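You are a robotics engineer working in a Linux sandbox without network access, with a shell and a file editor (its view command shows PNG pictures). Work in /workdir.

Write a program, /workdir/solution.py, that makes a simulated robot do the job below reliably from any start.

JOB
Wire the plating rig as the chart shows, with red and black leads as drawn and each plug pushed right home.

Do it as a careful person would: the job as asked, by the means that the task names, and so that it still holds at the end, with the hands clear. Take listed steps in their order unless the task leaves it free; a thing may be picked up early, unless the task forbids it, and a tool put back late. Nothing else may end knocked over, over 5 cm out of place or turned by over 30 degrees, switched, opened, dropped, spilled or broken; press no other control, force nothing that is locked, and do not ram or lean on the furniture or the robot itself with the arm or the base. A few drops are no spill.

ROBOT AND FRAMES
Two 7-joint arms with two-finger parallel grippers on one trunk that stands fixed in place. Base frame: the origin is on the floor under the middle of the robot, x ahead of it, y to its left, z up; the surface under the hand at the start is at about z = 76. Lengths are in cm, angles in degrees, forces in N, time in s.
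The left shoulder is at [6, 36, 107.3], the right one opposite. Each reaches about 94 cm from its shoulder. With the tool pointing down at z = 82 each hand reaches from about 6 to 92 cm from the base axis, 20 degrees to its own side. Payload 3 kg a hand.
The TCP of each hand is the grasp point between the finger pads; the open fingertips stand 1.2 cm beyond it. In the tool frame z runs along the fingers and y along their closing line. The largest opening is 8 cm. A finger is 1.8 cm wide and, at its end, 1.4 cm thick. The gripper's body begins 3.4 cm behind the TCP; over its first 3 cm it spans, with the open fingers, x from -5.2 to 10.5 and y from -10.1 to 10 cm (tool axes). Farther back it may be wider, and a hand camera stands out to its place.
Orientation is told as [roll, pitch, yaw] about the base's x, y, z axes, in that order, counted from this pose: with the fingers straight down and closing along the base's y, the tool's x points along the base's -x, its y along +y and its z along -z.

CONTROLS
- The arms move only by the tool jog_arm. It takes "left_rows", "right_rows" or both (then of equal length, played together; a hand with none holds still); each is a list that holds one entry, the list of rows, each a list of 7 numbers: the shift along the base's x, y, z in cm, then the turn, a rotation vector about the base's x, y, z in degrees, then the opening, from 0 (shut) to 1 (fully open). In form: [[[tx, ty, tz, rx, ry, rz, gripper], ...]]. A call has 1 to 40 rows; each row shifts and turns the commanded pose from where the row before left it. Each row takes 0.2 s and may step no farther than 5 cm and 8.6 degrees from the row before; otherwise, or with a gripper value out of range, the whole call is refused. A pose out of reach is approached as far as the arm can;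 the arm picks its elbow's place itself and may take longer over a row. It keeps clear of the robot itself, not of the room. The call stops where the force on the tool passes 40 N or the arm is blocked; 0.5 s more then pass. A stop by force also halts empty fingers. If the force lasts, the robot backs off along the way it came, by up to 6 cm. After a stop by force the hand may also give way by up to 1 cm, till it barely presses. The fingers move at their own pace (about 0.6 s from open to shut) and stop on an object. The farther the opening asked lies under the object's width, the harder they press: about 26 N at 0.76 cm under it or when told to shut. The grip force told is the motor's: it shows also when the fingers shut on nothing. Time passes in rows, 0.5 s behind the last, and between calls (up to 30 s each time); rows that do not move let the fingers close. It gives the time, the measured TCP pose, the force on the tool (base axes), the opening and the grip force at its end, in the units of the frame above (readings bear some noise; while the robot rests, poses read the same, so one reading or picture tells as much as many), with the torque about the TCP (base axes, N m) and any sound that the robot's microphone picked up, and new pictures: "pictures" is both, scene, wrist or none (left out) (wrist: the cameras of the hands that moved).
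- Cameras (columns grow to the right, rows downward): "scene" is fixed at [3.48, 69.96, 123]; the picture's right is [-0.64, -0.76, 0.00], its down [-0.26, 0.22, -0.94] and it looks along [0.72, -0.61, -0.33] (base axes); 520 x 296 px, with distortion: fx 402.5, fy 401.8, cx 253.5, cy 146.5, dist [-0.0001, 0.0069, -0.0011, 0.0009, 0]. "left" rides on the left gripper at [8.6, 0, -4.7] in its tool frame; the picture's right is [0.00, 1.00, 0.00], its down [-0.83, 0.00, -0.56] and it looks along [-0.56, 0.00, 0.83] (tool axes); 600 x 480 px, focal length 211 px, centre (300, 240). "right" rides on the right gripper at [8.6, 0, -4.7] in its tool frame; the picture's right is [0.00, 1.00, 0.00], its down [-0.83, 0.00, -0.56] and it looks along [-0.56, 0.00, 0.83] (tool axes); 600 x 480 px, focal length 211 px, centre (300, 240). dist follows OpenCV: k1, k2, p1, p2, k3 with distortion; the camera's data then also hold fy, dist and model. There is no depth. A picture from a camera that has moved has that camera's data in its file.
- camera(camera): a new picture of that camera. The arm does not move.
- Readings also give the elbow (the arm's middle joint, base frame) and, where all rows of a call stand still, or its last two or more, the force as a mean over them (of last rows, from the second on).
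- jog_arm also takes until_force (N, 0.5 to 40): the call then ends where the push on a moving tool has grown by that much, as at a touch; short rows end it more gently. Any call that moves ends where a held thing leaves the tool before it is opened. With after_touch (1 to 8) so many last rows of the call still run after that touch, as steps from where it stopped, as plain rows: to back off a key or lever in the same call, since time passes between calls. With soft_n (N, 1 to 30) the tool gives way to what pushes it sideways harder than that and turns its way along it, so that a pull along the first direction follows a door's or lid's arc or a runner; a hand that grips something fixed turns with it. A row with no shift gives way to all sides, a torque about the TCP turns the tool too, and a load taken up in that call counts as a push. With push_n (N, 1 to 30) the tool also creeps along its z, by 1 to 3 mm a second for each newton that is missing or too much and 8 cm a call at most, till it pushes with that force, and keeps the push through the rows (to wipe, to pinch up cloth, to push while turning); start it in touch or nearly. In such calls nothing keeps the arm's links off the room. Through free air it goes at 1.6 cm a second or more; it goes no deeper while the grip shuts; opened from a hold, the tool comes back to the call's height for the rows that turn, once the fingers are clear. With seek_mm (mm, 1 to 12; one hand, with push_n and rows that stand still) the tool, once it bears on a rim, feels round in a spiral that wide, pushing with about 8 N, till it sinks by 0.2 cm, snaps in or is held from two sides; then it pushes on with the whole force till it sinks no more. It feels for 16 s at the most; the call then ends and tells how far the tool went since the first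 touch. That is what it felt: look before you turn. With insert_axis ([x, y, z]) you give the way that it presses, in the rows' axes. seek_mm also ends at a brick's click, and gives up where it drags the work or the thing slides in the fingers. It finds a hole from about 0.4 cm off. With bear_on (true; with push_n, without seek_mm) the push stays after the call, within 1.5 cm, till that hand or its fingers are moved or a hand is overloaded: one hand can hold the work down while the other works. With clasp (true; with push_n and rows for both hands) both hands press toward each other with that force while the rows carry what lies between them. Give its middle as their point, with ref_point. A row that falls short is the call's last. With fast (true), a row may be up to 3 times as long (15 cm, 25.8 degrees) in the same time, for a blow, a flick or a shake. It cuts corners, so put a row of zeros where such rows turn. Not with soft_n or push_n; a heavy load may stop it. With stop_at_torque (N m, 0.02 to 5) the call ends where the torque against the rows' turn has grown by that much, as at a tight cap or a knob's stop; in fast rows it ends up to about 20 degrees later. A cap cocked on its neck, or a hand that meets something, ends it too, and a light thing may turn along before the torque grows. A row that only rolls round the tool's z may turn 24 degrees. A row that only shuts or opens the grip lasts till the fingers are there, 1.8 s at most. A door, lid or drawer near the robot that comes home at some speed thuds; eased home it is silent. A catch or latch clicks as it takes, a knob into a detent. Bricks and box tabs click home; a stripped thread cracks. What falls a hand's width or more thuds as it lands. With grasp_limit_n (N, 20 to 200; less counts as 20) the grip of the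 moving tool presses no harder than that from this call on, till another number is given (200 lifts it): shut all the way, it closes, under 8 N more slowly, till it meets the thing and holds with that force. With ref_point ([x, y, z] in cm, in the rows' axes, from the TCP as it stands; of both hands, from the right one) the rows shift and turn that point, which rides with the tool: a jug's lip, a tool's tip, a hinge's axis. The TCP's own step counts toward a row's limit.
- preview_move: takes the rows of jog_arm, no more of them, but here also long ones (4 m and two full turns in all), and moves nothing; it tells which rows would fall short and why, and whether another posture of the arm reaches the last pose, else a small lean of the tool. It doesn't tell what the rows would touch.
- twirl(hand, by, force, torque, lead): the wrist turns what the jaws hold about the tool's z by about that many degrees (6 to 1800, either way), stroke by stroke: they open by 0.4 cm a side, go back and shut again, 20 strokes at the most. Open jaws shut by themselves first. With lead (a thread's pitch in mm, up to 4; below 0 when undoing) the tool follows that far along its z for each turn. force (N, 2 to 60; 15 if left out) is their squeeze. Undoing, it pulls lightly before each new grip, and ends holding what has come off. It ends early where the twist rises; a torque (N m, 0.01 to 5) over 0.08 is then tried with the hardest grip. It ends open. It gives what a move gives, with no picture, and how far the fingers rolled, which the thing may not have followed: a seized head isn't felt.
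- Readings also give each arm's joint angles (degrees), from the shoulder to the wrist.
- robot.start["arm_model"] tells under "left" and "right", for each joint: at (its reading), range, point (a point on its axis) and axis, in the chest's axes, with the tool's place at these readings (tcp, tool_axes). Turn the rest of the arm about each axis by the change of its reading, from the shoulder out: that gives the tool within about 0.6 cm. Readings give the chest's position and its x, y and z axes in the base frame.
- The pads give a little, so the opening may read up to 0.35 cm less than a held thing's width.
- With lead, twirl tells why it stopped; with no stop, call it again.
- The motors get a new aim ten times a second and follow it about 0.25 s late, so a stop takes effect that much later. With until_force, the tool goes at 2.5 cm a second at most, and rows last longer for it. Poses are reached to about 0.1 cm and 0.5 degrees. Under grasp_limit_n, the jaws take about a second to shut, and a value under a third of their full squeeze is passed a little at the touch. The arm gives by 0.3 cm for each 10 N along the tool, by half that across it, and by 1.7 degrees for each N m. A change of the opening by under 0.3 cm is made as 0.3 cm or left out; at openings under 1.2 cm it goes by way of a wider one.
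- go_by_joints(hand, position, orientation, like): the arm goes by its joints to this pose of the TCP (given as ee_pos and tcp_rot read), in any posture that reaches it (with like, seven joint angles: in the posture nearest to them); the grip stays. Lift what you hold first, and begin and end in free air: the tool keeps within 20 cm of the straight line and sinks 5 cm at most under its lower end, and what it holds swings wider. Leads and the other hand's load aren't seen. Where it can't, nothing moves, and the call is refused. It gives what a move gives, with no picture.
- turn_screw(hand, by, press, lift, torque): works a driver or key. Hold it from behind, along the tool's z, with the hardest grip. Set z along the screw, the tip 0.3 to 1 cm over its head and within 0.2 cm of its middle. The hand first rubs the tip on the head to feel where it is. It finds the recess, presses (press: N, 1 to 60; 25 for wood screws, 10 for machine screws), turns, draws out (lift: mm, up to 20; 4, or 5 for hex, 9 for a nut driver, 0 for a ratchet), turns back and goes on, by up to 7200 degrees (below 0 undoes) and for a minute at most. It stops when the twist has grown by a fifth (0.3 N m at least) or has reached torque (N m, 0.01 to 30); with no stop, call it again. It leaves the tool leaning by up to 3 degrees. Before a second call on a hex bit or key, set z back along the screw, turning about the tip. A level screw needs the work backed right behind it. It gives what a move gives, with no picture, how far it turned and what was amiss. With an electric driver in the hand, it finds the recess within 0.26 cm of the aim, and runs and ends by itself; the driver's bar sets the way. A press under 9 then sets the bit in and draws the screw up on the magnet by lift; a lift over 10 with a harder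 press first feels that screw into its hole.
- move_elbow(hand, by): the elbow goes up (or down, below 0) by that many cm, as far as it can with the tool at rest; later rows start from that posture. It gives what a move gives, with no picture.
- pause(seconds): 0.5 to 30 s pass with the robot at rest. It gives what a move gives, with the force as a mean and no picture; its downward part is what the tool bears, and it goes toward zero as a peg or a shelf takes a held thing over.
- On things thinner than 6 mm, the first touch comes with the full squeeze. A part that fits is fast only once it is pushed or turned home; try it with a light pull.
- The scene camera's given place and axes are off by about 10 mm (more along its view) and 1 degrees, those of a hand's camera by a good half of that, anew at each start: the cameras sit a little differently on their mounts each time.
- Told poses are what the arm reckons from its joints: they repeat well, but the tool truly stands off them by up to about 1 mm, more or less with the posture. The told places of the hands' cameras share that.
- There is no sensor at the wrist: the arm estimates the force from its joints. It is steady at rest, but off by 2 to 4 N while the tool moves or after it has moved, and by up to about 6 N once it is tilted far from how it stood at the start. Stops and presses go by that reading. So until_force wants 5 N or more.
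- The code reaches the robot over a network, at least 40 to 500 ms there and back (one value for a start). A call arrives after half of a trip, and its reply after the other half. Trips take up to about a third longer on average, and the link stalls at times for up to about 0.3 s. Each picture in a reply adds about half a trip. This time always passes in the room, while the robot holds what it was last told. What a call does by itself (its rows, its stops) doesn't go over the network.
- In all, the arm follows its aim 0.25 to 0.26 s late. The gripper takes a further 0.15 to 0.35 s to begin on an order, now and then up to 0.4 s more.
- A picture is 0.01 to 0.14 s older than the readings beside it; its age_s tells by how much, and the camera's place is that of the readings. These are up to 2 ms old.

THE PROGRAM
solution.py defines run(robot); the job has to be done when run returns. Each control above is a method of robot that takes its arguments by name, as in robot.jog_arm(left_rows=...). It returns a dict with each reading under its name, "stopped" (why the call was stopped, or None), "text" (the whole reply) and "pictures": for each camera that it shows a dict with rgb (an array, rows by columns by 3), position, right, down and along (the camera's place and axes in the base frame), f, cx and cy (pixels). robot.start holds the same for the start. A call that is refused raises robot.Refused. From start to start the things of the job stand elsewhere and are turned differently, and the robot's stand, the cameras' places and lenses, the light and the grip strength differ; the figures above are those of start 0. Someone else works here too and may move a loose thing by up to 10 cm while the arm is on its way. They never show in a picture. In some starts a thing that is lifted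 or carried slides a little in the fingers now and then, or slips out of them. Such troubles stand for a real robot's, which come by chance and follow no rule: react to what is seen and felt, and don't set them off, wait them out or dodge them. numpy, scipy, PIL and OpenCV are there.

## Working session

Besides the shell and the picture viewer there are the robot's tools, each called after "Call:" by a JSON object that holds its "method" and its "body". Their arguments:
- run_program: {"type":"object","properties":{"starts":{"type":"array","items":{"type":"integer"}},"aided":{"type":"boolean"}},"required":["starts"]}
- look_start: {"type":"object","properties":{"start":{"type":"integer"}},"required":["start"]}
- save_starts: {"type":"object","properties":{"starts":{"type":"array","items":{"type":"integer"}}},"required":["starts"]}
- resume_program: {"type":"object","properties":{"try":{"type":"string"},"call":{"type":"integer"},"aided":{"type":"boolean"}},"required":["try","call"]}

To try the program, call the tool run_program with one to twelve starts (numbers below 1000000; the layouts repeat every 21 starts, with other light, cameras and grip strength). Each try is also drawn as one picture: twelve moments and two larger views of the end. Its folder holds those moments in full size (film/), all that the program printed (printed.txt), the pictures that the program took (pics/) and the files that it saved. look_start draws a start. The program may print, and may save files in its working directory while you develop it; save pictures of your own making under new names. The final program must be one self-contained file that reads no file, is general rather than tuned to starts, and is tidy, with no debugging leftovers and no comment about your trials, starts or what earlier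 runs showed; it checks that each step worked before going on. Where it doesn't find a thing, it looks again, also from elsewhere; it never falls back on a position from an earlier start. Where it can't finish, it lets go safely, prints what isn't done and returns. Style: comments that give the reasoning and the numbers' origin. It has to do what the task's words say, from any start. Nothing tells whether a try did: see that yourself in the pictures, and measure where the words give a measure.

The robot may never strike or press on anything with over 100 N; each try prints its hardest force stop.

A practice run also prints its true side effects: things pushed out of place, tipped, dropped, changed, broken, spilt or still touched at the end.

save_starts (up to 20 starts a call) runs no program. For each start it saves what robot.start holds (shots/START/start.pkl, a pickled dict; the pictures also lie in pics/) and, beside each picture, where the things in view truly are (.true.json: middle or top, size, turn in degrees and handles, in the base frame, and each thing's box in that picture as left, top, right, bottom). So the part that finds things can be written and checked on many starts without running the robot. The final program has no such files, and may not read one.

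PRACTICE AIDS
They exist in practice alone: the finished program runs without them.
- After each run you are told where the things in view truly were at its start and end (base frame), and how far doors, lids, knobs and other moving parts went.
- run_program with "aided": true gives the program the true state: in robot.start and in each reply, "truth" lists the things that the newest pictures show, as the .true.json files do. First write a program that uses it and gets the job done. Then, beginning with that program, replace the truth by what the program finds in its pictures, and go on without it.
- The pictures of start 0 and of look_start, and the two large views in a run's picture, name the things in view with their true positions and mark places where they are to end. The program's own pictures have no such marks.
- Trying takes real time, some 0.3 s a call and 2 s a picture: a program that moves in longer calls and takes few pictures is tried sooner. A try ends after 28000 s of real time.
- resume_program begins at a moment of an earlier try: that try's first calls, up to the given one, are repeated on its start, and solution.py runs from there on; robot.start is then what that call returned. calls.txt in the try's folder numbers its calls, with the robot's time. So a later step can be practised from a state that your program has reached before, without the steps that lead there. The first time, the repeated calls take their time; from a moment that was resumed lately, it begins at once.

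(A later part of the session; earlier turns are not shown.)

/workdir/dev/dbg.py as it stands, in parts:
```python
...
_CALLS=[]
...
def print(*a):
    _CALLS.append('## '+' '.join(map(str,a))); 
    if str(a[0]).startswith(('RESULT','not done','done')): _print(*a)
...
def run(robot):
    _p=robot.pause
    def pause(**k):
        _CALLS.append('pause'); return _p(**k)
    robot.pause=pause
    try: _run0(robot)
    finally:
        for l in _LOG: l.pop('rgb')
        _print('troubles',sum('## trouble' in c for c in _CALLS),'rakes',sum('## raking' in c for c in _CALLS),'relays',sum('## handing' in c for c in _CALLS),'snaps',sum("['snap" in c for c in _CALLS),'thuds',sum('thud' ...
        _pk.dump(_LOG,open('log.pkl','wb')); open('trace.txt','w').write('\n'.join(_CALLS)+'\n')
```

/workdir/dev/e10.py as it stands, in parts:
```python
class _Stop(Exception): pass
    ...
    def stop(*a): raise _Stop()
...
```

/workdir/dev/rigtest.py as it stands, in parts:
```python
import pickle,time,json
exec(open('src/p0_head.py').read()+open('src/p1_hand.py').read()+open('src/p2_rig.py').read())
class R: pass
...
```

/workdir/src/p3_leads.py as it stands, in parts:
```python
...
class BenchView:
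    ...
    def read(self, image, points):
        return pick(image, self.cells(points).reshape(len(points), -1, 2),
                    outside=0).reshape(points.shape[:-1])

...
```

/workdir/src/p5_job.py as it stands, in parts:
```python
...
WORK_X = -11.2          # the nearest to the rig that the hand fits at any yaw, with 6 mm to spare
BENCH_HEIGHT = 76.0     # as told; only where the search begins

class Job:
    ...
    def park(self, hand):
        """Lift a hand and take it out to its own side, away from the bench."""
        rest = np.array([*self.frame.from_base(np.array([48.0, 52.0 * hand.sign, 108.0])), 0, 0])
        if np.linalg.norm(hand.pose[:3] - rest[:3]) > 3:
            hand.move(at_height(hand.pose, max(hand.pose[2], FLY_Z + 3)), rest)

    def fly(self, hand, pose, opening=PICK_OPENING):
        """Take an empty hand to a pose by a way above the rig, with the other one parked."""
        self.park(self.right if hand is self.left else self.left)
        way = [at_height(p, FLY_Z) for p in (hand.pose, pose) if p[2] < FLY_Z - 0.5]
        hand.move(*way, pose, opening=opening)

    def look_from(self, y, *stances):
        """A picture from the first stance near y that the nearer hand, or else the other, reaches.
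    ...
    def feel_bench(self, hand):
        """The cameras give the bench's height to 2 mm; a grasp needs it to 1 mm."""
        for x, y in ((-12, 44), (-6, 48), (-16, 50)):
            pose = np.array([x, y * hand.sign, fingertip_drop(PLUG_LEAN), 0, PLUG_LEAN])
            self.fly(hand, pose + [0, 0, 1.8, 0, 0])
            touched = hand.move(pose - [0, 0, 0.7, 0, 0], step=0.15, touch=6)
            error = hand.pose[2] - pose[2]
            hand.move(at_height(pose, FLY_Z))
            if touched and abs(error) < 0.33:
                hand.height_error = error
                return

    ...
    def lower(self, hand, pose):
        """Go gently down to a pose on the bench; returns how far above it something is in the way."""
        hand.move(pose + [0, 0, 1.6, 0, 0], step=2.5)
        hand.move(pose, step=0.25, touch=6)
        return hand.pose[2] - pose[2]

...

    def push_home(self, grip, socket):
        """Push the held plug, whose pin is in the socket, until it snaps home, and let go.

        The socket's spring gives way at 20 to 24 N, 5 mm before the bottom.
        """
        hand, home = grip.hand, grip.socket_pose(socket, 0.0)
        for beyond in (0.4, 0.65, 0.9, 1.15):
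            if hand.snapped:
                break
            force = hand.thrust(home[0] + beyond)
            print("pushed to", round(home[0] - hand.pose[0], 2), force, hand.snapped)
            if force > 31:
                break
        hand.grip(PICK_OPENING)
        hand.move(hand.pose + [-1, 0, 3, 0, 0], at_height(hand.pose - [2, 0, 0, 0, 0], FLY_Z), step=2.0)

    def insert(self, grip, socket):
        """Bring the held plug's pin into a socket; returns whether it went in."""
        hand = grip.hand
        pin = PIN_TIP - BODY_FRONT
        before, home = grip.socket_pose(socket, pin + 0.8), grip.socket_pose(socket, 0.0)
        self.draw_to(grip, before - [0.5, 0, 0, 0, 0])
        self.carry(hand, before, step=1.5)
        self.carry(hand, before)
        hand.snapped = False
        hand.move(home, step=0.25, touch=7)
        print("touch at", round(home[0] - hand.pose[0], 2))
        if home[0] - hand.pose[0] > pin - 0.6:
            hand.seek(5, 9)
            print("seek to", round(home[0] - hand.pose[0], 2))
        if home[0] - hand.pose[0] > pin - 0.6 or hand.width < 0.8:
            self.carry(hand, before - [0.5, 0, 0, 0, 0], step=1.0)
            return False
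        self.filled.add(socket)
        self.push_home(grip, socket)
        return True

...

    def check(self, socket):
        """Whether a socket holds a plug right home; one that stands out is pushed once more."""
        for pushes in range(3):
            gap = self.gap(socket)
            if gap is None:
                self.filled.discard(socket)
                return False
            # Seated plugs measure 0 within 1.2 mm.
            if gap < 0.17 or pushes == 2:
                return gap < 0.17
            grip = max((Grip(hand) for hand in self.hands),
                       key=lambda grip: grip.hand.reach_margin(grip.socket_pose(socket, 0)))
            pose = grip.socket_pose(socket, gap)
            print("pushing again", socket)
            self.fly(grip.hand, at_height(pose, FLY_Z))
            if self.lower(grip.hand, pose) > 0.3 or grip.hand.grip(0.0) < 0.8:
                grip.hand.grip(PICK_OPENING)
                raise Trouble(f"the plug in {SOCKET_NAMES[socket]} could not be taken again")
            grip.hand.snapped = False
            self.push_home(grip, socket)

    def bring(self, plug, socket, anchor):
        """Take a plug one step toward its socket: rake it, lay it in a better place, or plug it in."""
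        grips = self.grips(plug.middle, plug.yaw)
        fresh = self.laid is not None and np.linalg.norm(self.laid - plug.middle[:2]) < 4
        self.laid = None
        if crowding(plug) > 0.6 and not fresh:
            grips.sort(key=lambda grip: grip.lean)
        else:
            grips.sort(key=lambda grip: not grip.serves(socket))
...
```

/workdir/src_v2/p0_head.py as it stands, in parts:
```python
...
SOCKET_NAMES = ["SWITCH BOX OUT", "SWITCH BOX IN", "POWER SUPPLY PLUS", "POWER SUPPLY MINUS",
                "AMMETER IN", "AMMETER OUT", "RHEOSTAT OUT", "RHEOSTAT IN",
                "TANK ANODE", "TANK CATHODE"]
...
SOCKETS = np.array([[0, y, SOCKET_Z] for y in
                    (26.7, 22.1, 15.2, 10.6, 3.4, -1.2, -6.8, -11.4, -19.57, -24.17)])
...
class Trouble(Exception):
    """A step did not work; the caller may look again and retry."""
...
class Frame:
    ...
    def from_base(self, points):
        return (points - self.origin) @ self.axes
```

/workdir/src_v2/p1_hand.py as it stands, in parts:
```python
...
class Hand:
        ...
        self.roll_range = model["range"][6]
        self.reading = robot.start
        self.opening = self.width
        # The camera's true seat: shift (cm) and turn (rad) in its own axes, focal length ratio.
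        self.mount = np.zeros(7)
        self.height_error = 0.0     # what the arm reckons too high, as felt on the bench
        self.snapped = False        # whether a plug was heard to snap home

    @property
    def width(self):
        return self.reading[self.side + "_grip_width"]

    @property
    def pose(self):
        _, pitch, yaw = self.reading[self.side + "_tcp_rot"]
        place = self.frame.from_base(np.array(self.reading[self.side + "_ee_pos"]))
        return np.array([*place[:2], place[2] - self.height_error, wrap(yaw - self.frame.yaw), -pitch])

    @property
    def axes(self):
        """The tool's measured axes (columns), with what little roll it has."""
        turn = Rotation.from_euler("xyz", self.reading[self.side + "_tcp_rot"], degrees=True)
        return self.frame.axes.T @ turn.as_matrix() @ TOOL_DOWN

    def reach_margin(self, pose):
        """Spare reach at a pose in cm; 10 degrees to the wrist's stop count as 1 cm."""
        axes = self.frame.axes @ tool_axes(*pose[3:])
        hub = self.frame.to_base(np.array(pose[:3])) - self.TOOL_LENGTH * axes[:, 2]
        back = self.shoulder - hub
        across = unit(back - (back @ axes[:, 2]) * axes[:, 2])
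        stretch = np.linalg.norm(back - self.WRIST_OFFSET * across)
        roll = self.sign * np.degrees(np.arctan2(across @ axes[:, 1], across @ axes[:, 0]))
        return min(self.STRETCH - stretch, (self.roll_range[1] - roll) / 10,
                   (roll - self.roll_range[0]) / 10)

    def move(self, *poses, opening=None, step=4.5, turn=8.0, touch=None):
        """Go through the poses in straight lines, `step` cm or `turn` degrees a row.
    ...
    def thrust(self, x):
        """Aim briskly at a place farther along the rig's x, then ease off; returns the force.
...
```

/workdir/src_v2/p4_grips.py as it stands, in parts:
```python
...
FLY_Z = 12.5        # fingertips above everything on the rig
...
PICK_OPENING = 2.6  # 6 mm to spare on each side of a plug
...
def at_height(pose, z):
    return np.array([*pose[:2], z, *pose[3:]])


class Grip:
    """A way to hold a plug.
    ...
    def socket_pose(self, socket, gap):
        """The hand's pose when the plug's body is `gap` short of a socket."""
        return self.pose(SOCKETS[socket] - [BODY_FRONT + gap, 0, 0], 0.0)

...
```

```bash
cd /workdir && for r in 022_start0 022_start8; do grep -n -B5 -A6 'passed\|40 N\|blocked' runs/$r/trace.txt | cut -c1-220 | head -30; echo; done; grep -h stopped runs/022_start0/trace.txt runs/022_start8/trace.txt | grep -v 'F changed\|seek_mm' | cut -c1-220
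```

```text
16-look left #6
17-left n7 {} -> [-10.02, 18.02, 14.99, -39.94, -0.0] w2.55 F[0.2, -1.1, 0.3] t32.8  
18-look left #7
19-left n11 {} -> [-31.02, 49.05, 31.97, 0.18, 0.1] w2.55 F[-0.4, 0.4, -0.6] t36.9  
20-right n10 {} -> [-11.91, -44.02, 3.29, -0.22, 21.5] w2.58 F[1.2, 0.9, 0.3] t39.9  
21:right n17 {'until_force': 6} -> [-12.13, -44.0, 1.45, -0.12, 21.9] w2.58 F[-0.7, 1.4, -0.4] t43.5 stopped in row 14 (right hand): F passed its limit at 40 N (the readings ar 
22-right n3 {} -> [-12.08, -44.01, 12.42, -0.12, 21.9] w2.58 F[1.9, 1.0, -1.5] t45.0  
23-right n8 {} -> [-30.91, -54.96, 32.02, 0.08, 0.1] w2.58 F[1.1, 0.8, 0.0] t47.6  
24-left n10 {} -> [-11.93, 43.92, 3.33, -0.02, 21.9] w2.55 F[-0.3, 1.7, 2.3] t50.7  
25-left n18 {'until_force': 6} -> [-11.92, 43.94, 1.53, 0.08, 21.9] w2.55 F[-1.9, 0.9, 2.7] t54.8 stopped in row 16 (left hand): F changed by as much as was asked; the comma 
26-left n3 {} -> [-12.03, 44.04, 12.44, -0.02, 21.9] w2.55 F[-1.3, 2.8, 0.7] t56.4  
27-## rig at [79.    3.01 76.04], yaw 0.02; 59 sightings, 0.11 px [np.float64(0.06), np.float64(-0.02)]

453-right n1 {} -> [-2.41, -1.51, 4.53, -0.15, 21.7] w1.20 F[-7.3, -5.2, 1.5] t677.9  ['inhand 0.79 -0.15 -0.71']
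454-## pushed to 0.01 23.1330490317258 False
455-right n2 {} -> [-2.04, -1.51, 4.56, -0.25, 21.5] w1.22 F[-25.0, -9.6, 5.1] t678.9  ['inhand 0.42 -0.15 -0.74']
456-right n1 {} -> [-2.04, -1.51, 4.56, -0.15, 21.7] w1.20 F[-9.9, -6.1, 2.3] t679.6  ['inhand 0.41 -0.15 -0.74']
457-## pushed to -0.36 25.342760261171424 False
458:right n2 {} -> [-1.9, -1.46, 4.55, -0.25, 21.8] w1.22 F[-2.3, 1.1, 4.3] t680.6 stopped in row 2 (right hand): F passed its limit at 40 N (the readings are ['inhand 0.38 -0.10 -0.73']
459-## pushed to -0.5 inf False
460-right n3 {} -> [-1.84, -1.44, 4.56, -0.35, 22.0] w2.60 F[-1.1, 0.9, 4.1] t682.1  
461-right n5 {} -> [-3.82, -1.48, 12.42, 0.05, 21.6] w2.60 F[0.7, 0.1, 0.1] t683.7  
462-right n8 {} -> [-2.01, -8.49, 13.04, -60.25, 0.1] w2.60 F[1.3, 0.3, -0.4] t685.9  
463-look right #84
464-## gap 5 -0.0

right n17 {'until_force': 6} -> [-12.13, -44.0, 1.45, -0.12, 21.9] w2.58 F[-0.7, 1.4, -0.4] t43.5 stopped in row 14 (right hand): F passed its limit at 40 N (the readings ar 
right n2 {} -> [-1.9, -1.46, 4.55, -0.25, 21.8] w1.22 F[-2.3, 1.1, 4.3] t680.6 stopped in row 2 (right hand): F passed its limit at 40 N (the readings are ['inhand 0.38 -0.10 -0.73']
```

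```bash
cd /workdir && cp -r src src_v3 && python3 - <<'E'
import re
p='src/p1_hand.py'; s=open(p).read()
s=s.replace('''    def reach_margin(self, pose):''','''    @property
    def twisted(self):
        """The arm picks its elbow's place itself.  Over many moves the elbow creeps outward and
        down, as the upper arm's roll tells, until a shoulder joint meets its stop."""
        return abs(self.reading[self.side + "_joint angles"][2]) > 45

    def untwist(self):
        """Go back to the posture that the arm had at first; the hand may swing by 20 cm."""
        try:
            self.reading = self.robot.go_by_joints(
                hand=self.side, position=self.reading[self.side + "_ee_pos"],
                orientation=self.reading[self.side + "_tcp_rot"],
                like=self.robot.start[self.side + "_joint angles"])
        except self.robot.Refused:
            self.reading = self.robot.move_elbow(hand=self.side, by=30)

    def reach_margin(self, pose):''')
open(p,'w').write(s)

p='src/p5_job.py'; s=open(p).read()
s=s.replace('''        rest = np.array([*self.frame.from_base(np.array([48.0, 52.0 * hand.sign, 108.0])), 0, 0])
        if np.linalg.norm(hand.pose[:3] - rest[:3]) > 3:
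            hand.move(at_height(hand.pose, max(hand.pose[2], FLY_Z + 3)), rest)
''','''        rest = np.array([*self.frame.from_base(np.array([48.0, 52.0 * hand.sign, 108.0])), 0, 0])
        if np.linalg.norm(hand.pose[:3] - rest[:3]) > 3:
            hand.move(at_height(hand.pose, max(hand.pose[2], FLY_Z + 3)), rest)
        if hand.twisted:
            print("untwisting", hand.side)
            hand.untwist()
''')
s=s.replace('''        self.park(self.right if hand is self.left else self.left)
        way =''','''        self.park(self.right if hand is self.left else self.left)
        if hand.twisted:
            self.park(hand)
        way =''')
s=s.replace('''            self.fly(hand, pose + [0, 0, 1.8, 0, 0])
            touched = hand.move(pose - [0, 0, 0.7, 0, 0], step=0.15, touch=6)
''','''            self.fly(hand, pose + [0, 0, 1.8, 0, 0])
            touched = (hand.move(pose + [0, 0, 0.5, 0, 0], step=0.25, touch=6)
                       or hand.move(pose - [0, 0, 0.7, 0, 0], step=0.08, touch=6))
''')
a=s.index('    def push_home('); b=s.index('    def insert(')
s=s[:a]+'''    def push_home(self, grip, socket, beyond=0.4):
        """Push the held plug, whose pin is in the socket, toward a place `beyond` home, and let go.

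        The socket's spring gives way at 20 to 24 N, 5 mm before the bottom.  A plug that is held
        askew binds there, and a harder push would only shove the rig; let go, it lines itself up.
        """
        hand = grip.hand
        if not hand.snapped:
            force = hand.thrust(grip.socket_pose(socket, -beyond)[0])
            print("pushed to", round(grip.socket_pose(socket, 0)[0] - hand.pose[0], 2), round(force), hand.snapped)
        hand.grip(PICK_OPENING)
        hand.move(hand.pose + [-1, 0, 3, 0, 0], at_height(hand.pose - [2, 0, 0, 0, 0], FLY_Z), step=2.0)

'''+s[b:]
a=s.index('    def check('); b=s.index('    def bring(')
s=s[:a]+'''    def check(self, socket):
        """Whether a socket holds a plug right home; one that stands out is taken and pushed again."""
        for beyond in (0.4, 0.55, 0.7, None):
            gap = self.gap(socket)
            if gap is None or abs(gap) > HOME_GAP:
                # The rig may have slid, which shows best from farther off.
                self.look_from(SOCKETS[socket, 1], (-12, 0, 13, 0, 10), (-15, 0, 13, 0, 15))
                gap = self.gap(socket)
            if gap is None:
                self.filled.discard(socket)
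                return False
            if gap < HOME_GAP or beyond is None:
                return gap < HOME_GAP
            grip = max((Grip(hand) for hand in self.hands),
                       key=lambda grip: grip.hand.reach_margin(grip.socket_pose(socket, 0)))
            pose = grip.socket_pose(socket, gap)
            print("pushing again", socket)
            self.fly(grip.hand, at_height(pose, FLY_Z))
            if self.lower(grip.hand, pose) > 0.3 or grip.hand.grip(0.0) < 0.8:
                grip.hand.grip(PICK_OPENING)
                raise Trouble(f"the plug in {SOCKET_NAMES[socket]} could not be taken again")
            grip.hand.snapped = False
            self.push_home(grip, socket, beyond)

'''+s[b:]
s=s.replace('''BENCH_HEIGHT = 76.0 ''','''HOME_GAP = 0.17         # plugs that have snapped home measure 0 within 1.2 mm, others 3 mm or more
BENCH_HEIGHT = 76.0 ''')
open(p,'w').write(s)
p='dev/dbg.py'; s=open(p).read()
s=s.replace("""'repush',sum(""","""'untwist',sum('## untwisting' in c for c in _CALLS),'repush',sum(""")
s=s.replace("""    robot.pause=pause
""","""    robot.pause=pause
    _g=robot.go_by_joints
    def gbj(**k):
        r=_g(**k); _CALLS.append('go_by_joints %s t%.1f %s'%(r[k['hand']+'_joint angles'],r['clock'],r['stopped'])); return r
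    robot.go_by_joints=gbj
""")
open(p,'w').write(s)
E
dev/mk.sh dev/dbg.py
```

```text
(no output)
```

Call:
{"method": "run_program", "body": {"starts": [8,10,12,15,18,3], "aided": true}}

```text
start 8: the program ran to its end; ended at 798 s after 474 calls; force stops 0; side effects: none; picture: runs/025_start8/film.png
truly, at the start (base frame, cm): red lead middle [57.6, 2.1, 76.3]; red plug middle [57.7, 22.3, 76.6], turned 179.0 degrees; red plug middle [57.7, -18.1, 76.6], turned 0.0 degrees; black lead middle [60.9, 10.4, 76.3]; black plug middle [61.8, 30.6, 76.6], turned 173.0 degrees; black plug middle [60.1, -9.8, 76.6], turned 2.0 degrees; red lead middle [64.3, -2.3, 76.3]; red plug middle [64.3, 17.9, 76.6], turned 180.0 degrees; red plug middle [64.5, -22.5, 76.6], turned 1.0 degrees; black lead middle [65.8, 6.3, 76.3]; black plug middle [65.6, 26.5, 76.6], turned 177.0 degrees; black plug middle [66.0, -13.9, 76.6], turned 4.0 degrees; red lead middle [69.6, -5.0, 76.3]; red plug middle [70.5, 15.2, 76.6], turned 177.0 degrees; red plug middle [68.7, -25.2, 76.6], turned -2.0 degrees; wiring chart middle [88.8, 28.9, 89.6], turned -90.0 degrees
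truly, at the end (base frame, cm): red lead middle [61.9, 21.0, 78.0]; red plug middle [72.8, 25.2, 79.8], turned -89.0 degrees; red plug middle [72.8, 18.3, 79.8], turned -90.0 degrees; black lead middle [62.6, 4.8, 77.9]; black plug middle [72.8, 13.7, 79.8], turned -89.0 degrees; black plug middle [72.8, -3.7, 79.8], turned -94.0 degrees; red lead middle [63.6, 18.2, 78.0]; red plug middle [72.7, 29.8, 79.8], turned 89.0 degrees; red plug middle [72.8, 6.5, 79.8], turned 91.0 degrees; black lead middle [62.2, -14.5, 78.0]; black plug middle [72.8, -8.3, 79.8], turned 90.0 degrees; black plug middle [72.8, -21.1, 79.8], turned 90.0 degrees; red lead middle [62.7, -7.5, 77.8]; red plug middle [72.8, 1.9, 79.8], turned -88.0 degrees; red plug middle [72.8, -16.5, 79.8], turned 94.0 degrees
truly, parts that move: caliper jaw slides from 0 (shut) to 130 (open) mm: -0 at the start, -0 to -0 on the way, -0 at the end
done: all five leads are plugged in as the chart shows
troubles 1 rakes 3 relays 1 snaps 10 thuds 0 untwist 4 repush 2

start 10: the program ran to its end; ended at 783 s after 452 calls; force stops 0; side effects: none; picture: runs/025_start10/film.png
truly, at the start (base frame, cm): red lead middle [68.8, -9.6, 76.4]; red plug middle [62.8, 9.6, 76.6], turned -164.0 degrees; red plug middle [70.5, -29.4, 76.6], turned -7.0 degrees; black lead middle [65.0, 12.4, 76.5]; black plug middle [66.3, 32.6, 76.6], turned 180.0 degrees; black plug middle [62.3, -7.6, 76.6], turned -14.0 degrees; red lead middle [67.8, 3.7, 76.3]; red plug middle [68.0, 23.8, 76.6], turned 178.0 degrees; red plug middle [64.3, -16.0, 76.6], turned -19.0 degrees; black lead middle [75.4, 6.6, 76.3]; black plug middle [74.3, 26.8, 76.6], turned -174.0 degrees; black plug middle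 [76.7, -13.5, 76.6], turned 6.0 degrees; red lead middle [72.2, -2.0, 76.4]; red plug middle [62.8, 15.2, 76.7], turned -131.0 degrees; red plug middle [75.9, -21.6, 76.6], turned 5.0 degrees; plating rig middle [82.8, 3.0, 81.1], turned -90.0 degrees
truly, at the end (base frame, cm): red lead middle [68.6, 18.2, 78.3]; red plug middle [77.7, 29.8, 79.8], turned 89.0 degrees; red plug middle [77.8, 6.5, 79.8], turned 91.0 degrees; black lead middle [67.5, 5.0, 78.1]; black plug middle [77.8, 13.7, 79.8], turned -90.0 degrees; black plug middle [77.8, -3.7, 79.8], turned -90.0 degrees; red lead middle [67.7, -7.5, 78.0]; red plug middle [77.8, 1.9, 79.8], turned 87.0 degrees; red plug middle [77.8, -16.5, 79.8], turned 92.0 degrees; black lead middle [67.2, -14.8, 77.9]; black plug middle [77.8, -8.3, 79.8], turned -86.0 degrees; black plug middle [77.8, -21.1, 79.8], turned 92.0 degrees; red lead middle [66.9, 21.2, 78.0]; red plug middle [77.8, 25.2, 79.8], turned -88.0 degrees; red plug middle [77.8, 18.3, 79.8], turned -92.0 degrees
truly, parts that move: caliper jaw slides from 0 (shut) to 130 (open) mm: -0 at the start, -0 to -0 on the way, -0 at the end
done: all five leads are plugged in as the chart shows
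troubles 1 rakes 1 relays 2 snaps 10 thuds 0 untwist 2 repush 1

start 12: the program ran to its end; ended at 905 s after 502 calls; force stops 0; side effects: none; picture: runs/025_start12/film.png
truly, at the start (base frame, cm): red lead middle [62.3, 3.2, 76.3]; red plug middle [61.8, 23.4, 76.6], turned 1.0 degrees; red plug middle [62.2, -17.0, 76.7], turned 177.0 degrees; black lead middle [66.8, 9.4, 76.4]; black plug middle [67.6, 29.6, 76.6], turned -3.0 degrees; black plug middle [65.3, -10.8, 76.6], turned 177.0 degrees; red lead middle [67.6, -1.9, 76.3]; red plug middle [68.7, 18.3, 76.6], turned 177.0 degrees; red plug middle [66.6, -22.1, 76.6], turned -2.0 degrees; black lead middle [69.7, 6.0, 76.5]; black plug middle [70.9, 25.9, 76.6], turned 1.0 degrees; black plug middle [62.2, -12.1, 77.2], turned 146.0 degrees; red lead middle [72.7, -4.4, 76.3]; red plug middle [74.1, 15.7, 76.6], turned 176.0 degrees; red plug middle [71.5, -24.6, 76.6], turned -5.0 degrees
truly, at the end (base frame, cm): red lead middle [66.9, 21.5, 78.0]; red plug middle [77.8, 25.2, 79.8], turned -90.0 degrees; red plug middle [77.8, 18.3, 79.8], turned 94.0 degrees; black lead middle [67.1, -15.0, 78.2]; black plug middle [77.8, -8.3, 79.8], turned -91.0 degrees; black plug middle [77.8, -21.1, 79.8], turned -90.0 degrees; red lead middle [68.6, 18.0, 78.1]; red plug middle [77.8, 29.8, 79.8], turned -89.0 degrees; red plug middle [77.8, 6.5, 79.8], turned -105.0 degrees; black lead middle [67.6, 5.0, 77.8]; black plug middle [77.8, 13.7, 79.8], turned 71.0 degrees; black plug middle [77.8, -3.7, 79.8], turned 92.0 degrees; red lead middle [67.8, -7.5, 77.8]; red plug middle [77.8, 1.9, 79.8], turned -89.0 degrees; red plug middle [77.8, -16.5, 79.8], turned -96.0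 degrees
truly, parts that move: caliper jaw slides from 0 (shut) to 130 (open) mm: -0 at the start, -0 to -0 on the way, -0 at the end
done: all five leads are plugged in as the chart shows
troubles 1 rakes 3 relays 2 snaps 10 thuds 0 untwist 2 repush 1

start 15: the program ran to its end; ended at 924 s after 450 calls; force stops 0; side effects: none; picture: runs/025_start15/film.png
truly, at the start (base frame, cm): red lead middle [62.9, -7.0, 76.3]; red plug middle [63.3, 13.2, 76.6], turned 179.0 degrees; red plug middle [62.8, -27.2, 76.6], turned 0.0 degrees; black lead middle [67.9, 8.6, 76.3]; black plug middle [69.7, 28.8, 76.6], turned 175.0 degrees; black plug middle [66.2, -11.5, 76.6], turned -5.0 degrees; red lead middle [68.1, -1.1, 76.4]; red plug middle [67.2, 19.0, 76.6], turned -175.0 degrees; red plug middle [68.7, -21.3, 76.6], turned 1.0 degrees; black lead middle [73.7, 2.2, 76.3]; black plug middle [75.9, 22.3, 76.6], turned 172.0 degrees; black plug middle [72.2, -18.0, 76.6], turned -5.0 degrees; red lead middle [74.9, -10.1, 76.3]; red plug middle [77.5, 9.9, 76.6], turned -6.0 degrees; red plug middle [72.5, -30.2, 76.6], turned 175.0 degrees; wiring chart middle [94.2, 24.5, 89.6], turned -90.0 degrees
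truly, at the end (base frame, cm): red lead middle [67.0, 16.9, 78.1]; red plug middle [77.8, 20.2, 79.8], turned 90.0 degrees; red plug middle [77.8, 13.3, 79.8], turned 90.0 degrees; black lead middle [67.6, -0.1, 77.9]; black plug middle [77.8, 8.7, 79.8], turned -90.0 degrees; black plug middle [77.8, -8.7, 79.8], turned -94.0 degrees; red lead middle [68.6, 12.8, 78.1]; red plug middle [77.8, 24.8, 79.8], turned -89.0 degrees; red plug middle [77.8, 1.5, 79.8], turned -92.0 degrees; black lead middle [67.3, -19.4, 78.0]; black plug middle [77.8, -13.3, 79.8], turned 90.0 degrees; black plug middle [77.8, -26.1, 79.8], turned 90.0 degrees; red lead middle [67.7, -12.5, 77.8]; red plug middle [77.8, -3.1, 79.8], turned -88.0 degrees; red plug middle [77.8, -21.5, 79.8], turned -91.0 degrees
truly, parts that move: caliper jaw slides from 0 (shut) to 130 (open) mm: -0 at the start, -0 to -0 on the way, -0 at the end
done: all five leads are plugged in as the chart shows
troubles 0 rakes 3 relays 1 snaps 10 thuds 0 untwist 2 repush 2

start 18: the program ran to its end; ended at 920 s after 535 calls; force stops 0; side effects: none; picture: runs/025_start18/film.png
truly, at the start (base frame, cm): red lead middle [61.5, 1.7, 76.3]; red plug middle [61.9, 21.9, 76.6], turned 179.0 degrees; red plug middle [61.4, -18.5, 76.6], turned 0.0 degrees; black lead middle [64.1, 16.1, 76.3]; black plug middle [62.9, 36.2, 76.6], turned -177.0 degrees; black plug middle [65.5, -4.1, 76.6], turned 4.0 degrees; red lead middle [68.6, -1.0, 76.3]; red plug middle [64.8, 18.6, 76.6], turned -162.0 degrees; red plug middle [69.3, -21.2, 76.6], turned 0.0 degrees; black lead middle [70.2, 12.3, 76.3]; black plug middle [69.3, 32.5, 76.6], turned 175.0 degrees; black plug middle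 [71.0, -7.9, 76.6], turned 15.0 degrees; red lead middle [73.6, 1.2, 76.3]; red plug middle [74.6, 21.4, 76.6], turned 177.0 degrees; red plug middle [72.7, -19.0, 76.6], turned -2.0 degrees; plating rig middle [82.8, 8.0, 81.1], turned -90.0 degrees
truly, at the end (base frame, cm): red lead middle [68.8, 22.8, 78.0]; red plug middle [77.8, 34.7, 79.8], turned -84.0 degrees; red plug middle [78.1, 11.4, 79.8], turned 94.0 degrees; black lead middle [68.0, 9.6, 77.8]; black plug middle [78.0, 18.6, 79.8], turned -86.0 degrees; black plug middle [78.2, 1.2, 79.8], turned 93.0 degrees; red lead middle [67.1, 26.1, 77.9]; red plug middle [77.9, 30.1, 79.8], turned -87.0 degrees; red plug middle [78.0, 23.2, 79.8], turned -92.0 degrees; black lead middle [67.8, -10.1, 78.1]; black plug middle [78.3, -3.4, 79.8], turned 91.0 degrees; black plug middle [78.4, -16.2, 79.8], turned 90.0 degrees; red lead middle [68.2, -2.6, 77.8]; red plug middle [78.2, 6.8, 79.8], turned -86.0 degrees; red plug middle [78.4, -11.6, 79.8], turned 92.0 degrees
truly, parts that move: caliper jaw slides from 0 (shut) to 130 (open) mm: -0 at the start, -0 to -0 on the way, -0 at the end; right wing nut turns from 0 (shut) to 1440 (open) degrees: -0 at the start, -0 to -0 on the way, -0 at the end; left wing nut turns from 0 (shut) to 1440 (open) degrees: -0 at the start, -0 to -0 on the way, -0 at the end; washer on the stud slides from 0 (shut) to 7 (open) mm: 0 at the start, 0 to 0 on the way, 0 at the end
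done: all five leads are plugged in as the chart shows
troubles 1 rakes 3 relays 3 snaps 10 thuds 0 untwist 2 repush 4

start 3: the program ran to its end; ended at 838 s after 466 calls; force stops 0; side effects: none; picture: runs/025_start3/film.png
truly, at the start (base frame, cm): red lead middle [61.9, 3.6, 76.3]; red plug middle [61.6, 23.8, 76.6], turned -179.0 degrees; red plug middle [62.4, -16.6, 76.6], turned 2.0 degrees; black lead middle [64.8, 12.3, 76.3]; black plug middle [64.1, 32.5, 76.6], turned 177.0 degrees; black plug middle [65.4, -7.8, 76.6], turned 6.0 degrees; red lead middle [68.9, 4.0, 76.3]; red plug middle [69.0, 24.2, 76.6], turned 179.0 degrees; red plug middle [69.0, -16.2, 76.6], turned 0.0 degrees; black lead middle [70.8, 15.7, 76.3]; black plug middle [70.9, 35.9, 76.6], turned 175.0 degrees; black plug middle [70.6, -4.5, 76.6], turned 4.0 degrees; red lead middle [75.0, 6.3, 76.3]; red plug middle [75.2, 26.5, 76.6], turned 179.0 degrees; red plug middle [74.9, -13.9, 76.6], turned 0.0 degrees; caliper jaw middle [86.1, -29.3, 77.0], slid to -0.0 (shut 0.0, open 13.0)
truly, at the end (base frame, cm): red lead middle [67.0, 26.2, 77.9]; red plug middle [77.8, 30.1, 79.8], turned -84.0 degrees; red plug middle [77.9, 23.2, 79.8], turned 95.0 degrees; black lead middle [67.8, 9.7, 77.9]; black plug middle [78.0, 18.6, 79.8], turned -87.0 degrees; black plug middle [78.1, 1.2, 79.8], turned 101.0 degrees; red lead middle [68.7, 22.9, 78.1]; red plug middle [77.8, 34.7, 79.8], turned -88.0 degrees; red plug middle [78.0, 11.4, 79.8], turned 94.0 degrees; black lead middle [67.6, -9.9, 77.9]; black plug middle [78.2, -3.4, 79.8], turned -87.0 degrees; black plug middle [78.3, -16.2, 79.8], turned 92.0 degrees; red lead middle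 [68.1, -2.6, 77.8]; red plug middle [78.1, 6.8, 79.8], turned -89.0 degrees; red plug middle [78.3, -11.6, 79.8], turned -93.0 degrees
truly, parts that move: caliper jaw slides from 0 (shut) to 130 (open) mm: -0 at the start, -0 to -0 on the way, -0 at the end
done: all five leads are plugged in as the chart shows
troubles 0 rakes 3 relays 3 snaps 10 thuds 0 untwist 2 repush 2
```

```bash
cd /workdir && ls runs/025_start8; for r in 8 10 12 18; do grep -B7 -A3 '## trouble' runs/025_start$r/trace.txt | cut -c1-250; echo =====; done; grep -h -A1 'pushed to' runs/025_start*/trace.txt | grep 'pushed' | awk '{print $4,$5,$6}' | sort -k3,3 -k2,2n | tr '\n' ';'
```

```text
calls.txt
film
film.png
log.pkl
pics
printed.txt
solution.py
trace.txt
right n3 {} -> [-4.77, -24.23, 4.6, -0.05, 22.0] w1.17 F[1.4, 0.9, 0.9] t488.2  ['inhand 1.48 -0.06 -0.88'] J[7, 37, 3, 115, -38, 8, 46]
right n1 {} -> [-4.84, -24.16, 4.59, -0.05, 22.0] w1.17 F[1.4, 1.0, 0.7] t489.0  ['inhand 1.45 -0.03 -0.87'] J[7, 37, 3, 115, -38, 8, 46]
right n10 {'until_force': 7} -> [-4.57, -24.2, 4.57, -0.05, 22.0] w1.17 F[1.3, 1.5, 0.0] t490.2 stopped in row 3 (right hand): F changed by as much as was asked; the comma ['inhand 1.48 -0.09 -0.85'] J[7, 37, 3, 115, -38, 8, 45]
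## touch at 2.17
right n3 {'seek_mm': 5, 'push_n': 9, 'insert_axis': [0.9999138934447185, 0.013122716800429769, 0.0]} -> [-3.52, -24.24, 4.65, -0.15, 21.7] w1.17 F[0.1, 2.1, 0.3] t493.4 stopped in row 3 (right hand): it sank and bears again, or is held from two ['inh
## seek to 1.12
right n2 {} -> [-5.32, -24.19, 4.62, -0.05, 21.9] w1.17 F[1.3, 1.4, 0.4] t494.4  ['inhand 1.43 -0.09 -0.80'] J[8, 36, 2, 116, -38, 7, 46]
## trouble: the pin did not find TANK CATHODE
right n2 {} -> [-5.34, -24.16, 8.71, -0.15, 21.8] w1.17 F[1.1, 1.0, 0.4] t495.3  ['inhand 1.45 -0.12 -0.89'] J[4, 31, 6, 118, -35, 11, 42]
right n13 {} -> [-11.39, -13.14, 8.86, -74.45, 22.0] w1.17 F[1.1, -0.3, 0.1] t498.6  ['inhand 1.60 -0.00 -0.84'] J[39, 33, -11, 106, -21, 48, 118]
right n3 {} -> [-11.42, -13.15, 3.09, -75.15, 22.0] w1.17 F[0.7, 1.0, -1.1] t499.7  ['inhand 1.58 -0.05 -0.87'] J[42, 41, -15, 105, -17, 43, 118]
=====
left n3 {} -> [-13.31, 17.77, 3.32, -32.01, 0.1] w2.64 F[-0.8, 0.8, 0.0] t172.2   J[9, 36, 5, 112, -6, 32, -14]
left n7 {'until_force': 6} -> [-13.23, 17.84, 2.47, -32.01, 0.1] w2.64 F[0.0, 0.9, -0.3] t173.9 stopped in row 6 (left hand): F changed by as much as was asked; the comman  J[9, 37, 5, 111, -6, 32, -14]
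left n1 {} -> [-13.22, 17.84, 2.46, -32.01, 0.1] w2.64 F[-0.3, 1.1, 1.8] t174.7   J[9, 37, 5, 111, -6, 32, -14]
left n3 {} -> [-13.23, 17.78, 2.46, -32.01, 0.2] w5.62 F[0.1, -0.6, 2.5] t176.2   J[10, 37, 5, 111, -6, 32, -14]
left n1 {} -> [-13.25, 17.82, 4.3, -32.01, 0.1] w5.64 F[-0.7, -0.5, 0.2] t177.1   J[9, 35, 5, 112, -6, 33, -14]
left n3 {} -> [-13.25, 17.8, 12.51, -31.91, -0.0] w2.64 F[-0.4, -0.6, 0.1] t178.3   J[8, 26, 6, 112, -4, 42, -16]
look left #20
## trouble: the black plug at (-13.5, 18.0) is no longer there
left n9 {} -> [-7.0, 52.01, 22.02, -0.01, -0.2] w2.64 F[0.3, -0.3, 0.4] t180.8   J[-12, 29, -6, 91, 3, 60, -18]
look left #21
left n7 {} -> [-7.0, 21.07, 21.96, 0.19, -0.1] w2.64 F[-0.6, 1.1, 0.0] t183.0   J[9, 26, 1, 96, -1, 58, 11]
=====
left n3 {} -> [-8.93, 40.1, 12.54, -95.93, -0.4] w2.57 F[-1.4, 2.0, 0.2] t334.0   J[-8, 30, 1, 106, -2, 45, -101]
look left #30
left n1 {} -> [-9.0, 40.09, 8.92, -95.93, 0.1] w2.57 F[-1.1, 1.3, 1.6] t335.3   J[-8, 33, 2, 106, -1, 41, -102]
left n3 {} -> [-9.1, 40.04, 3.25, -95.93, 0.3] w2.57 F[-1.3, 3.2, 1.1] t336.6   J[-8, 40, 2, 104, -2, 36, -102]
left n7 {'until_force': 6} -> [-9.07, 40.04, 1.69, -95.93, 0.1] w2.57 F[-0.6, 1.9, 0.5] t338.7   J[-8, 41, 2, 104, -2, 34, -101]
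left n3 {} -> [-9.08, 40.04, 1.68, -95.93, 0.1] w1.82 F[-0.3, 2.1, 0.2] t344.8  ['inhand 0.38 0.28 -1.17'] J[-8, 41, 2, 104, -2, 34, -101]
left n3 {} -> [-9.08, 40.04, 1.68, -95.93, 0.1] w2.62 F[-0.4, 2.2, 0.5] t346.4   J[-8, 41, 2, 104, -2, 34, -101]
## trouble: the fingers shut to 1.82 cm on the red plug at (-9.1, 39.8)
left n3 {} -> [-9.08, 40.04, 1.68, -95.93, 0.1] w2.62 F[-0.2, 2.1, 0.5] t347.7   J[-8, 41, 2, 104, -2, 34, -101]
left n6 {} -> [-9.05, 40.08, 12.39, -95.93, 0.1] w2.62 F[-1.7, 0.9, 0.0] t349.6   J[-7, 29, 1, 106, 0, 44, -102]
left n12 {} -> [-6.98, 51.89, 22.08, -0.03, -0.3] w2.62 F[-0.6, 2.0, 0.3] t352.6   J[-3, 30, -16, 90, 10, 61, -22]
=====
left n3 {} -> [-4.72, -6.86, 4.58, -0.02, 21.8] w1.15 F[-1.2, 0.5, -1.1] t576.5  ['inhand 1.15 0.04 -1.47'] J[58, 60, -36, 85, 37, 28, 11]
left n1 {} -> [-4.89, -6.79, 4.66, -0.02, 21.9] w1.15 F[-1.0, 0.3, -1.5] t577.3  ['inhand 1.22 -0.03 -1.45'] J[58, 60, -36, 85, 37, 27, 11]
left n10 {'until_force': 7} -> [-4.11, -6.81, 4.57, -0.02, 21.9] w1.15 F[-0.5, -1.7, -1.1] t579.0 stopped in row 6 (left hand): F changed by as much as was asked; the comman ['inhand 1.24 -0.01 -1.46'] J[57, 61, -36, 83, 37, 28, 12]
## touch at 1.71
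left n3 {'seek_mm': 5, 'push_n': 9, 'insert_axis': [0.999999069758917, -0.001363994611716737, -0.0]} -> [-3.59, -6.65, 4.69, -0.12, 21.5] w1.15 F[-2.3, 0.4, 0.1] t583.2 stopped in row 3 (left hand): it sank and bears again, or is held from two  ['inh
## seek to 1.19
left n2 {} -> [-5.3, -6.84, 4.64, -0.12, 22.0] w1.15 F[0.5, -1.6, 0.1] t584.2  ['inhand 1.13 0.02 -1.33'] J[58, 60, -36, 86, 36, 27, 12]
## trouble: the pin did not find RHEOSTAT OUT
left n2 {} -> [-5.28, -6.83, 8.76, -0.02, 22.2] w1.15 F[-1.5, -2.1, -0.7] t585.2  ['inhand 1.11 0.01 -1.35'] J[60, 55, -38, 88, 34, 29, 12]
left n13 {} -> [-11.56, 6.3, 8.83, -74.62, 22.1] w1.15 F[-0.4, -0.9, 0.6] t588.5  ['inhand 1.16 -0.04 -1.32'] J[20, 32, -3, 110, 40, 32, -90]
left n3 {} -> [-11.45, 6.34, 3.06, -75.32, 22.0] w1.15 F[-1.1, -1.1, 0.8] t589.7  ['inhand 1.22 0.05 -1.45'] J[18, 40, 1, 108, 43, 26, -95]
=====
0.21 13 False;-0.35 16 False;0.2 17 False;-0.03 18 False;0.14 19 False;0.38 22 False;0.23 25 False;0.31 25 False;0.39 26 False;0.45 27 False;0.4 28 False;0.22 29 False;-0.16 7 True;-0.01 8 True;-0.02 8 True;-0.2 8 True;-0.07 9 True;-0.16 10 True;-0.06 11 True;-0.07 11 True;-0.08 11 True;-0.02 12 True;-0.05 12 True;-0.06 12 True;-0.01 13 True;-0.02 13 True;-0.03 13 True;0.02 13 True;0.04 13 True;0.05 13 True;-0.01 14 True;-0.02 14 True;-0.04 14 True;-0.1 14 True;0.02 14 True;0.03 14 True;0.08 14 True;0.02 15 True;0.06 15 True;0.08 15 True;0.14 15 True;0.0 16 True;0.01 16 True;0.02 16 True;0.03 16 True;0.05 16 True;0.1 16 True;0.16 16 True;-0.0 17 True;-0.02 17 True;0.06 17 True;0.08 17 True;0.09 17 True;0.11 17 True;0.25 17 True;-0.26 18 True;0.03 18 True;0.11 18 True;0.13 18 True;-0.04 19 True;0.06 19 True;0.07 19 True;0.07 19 True;0.08 19 True;0.1 19 True;0.13 19 True;0.26 19 True;0.15 20 True;0.18 20 True;0.11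 21 True;0.25 21 True;0.21 28 True;
```

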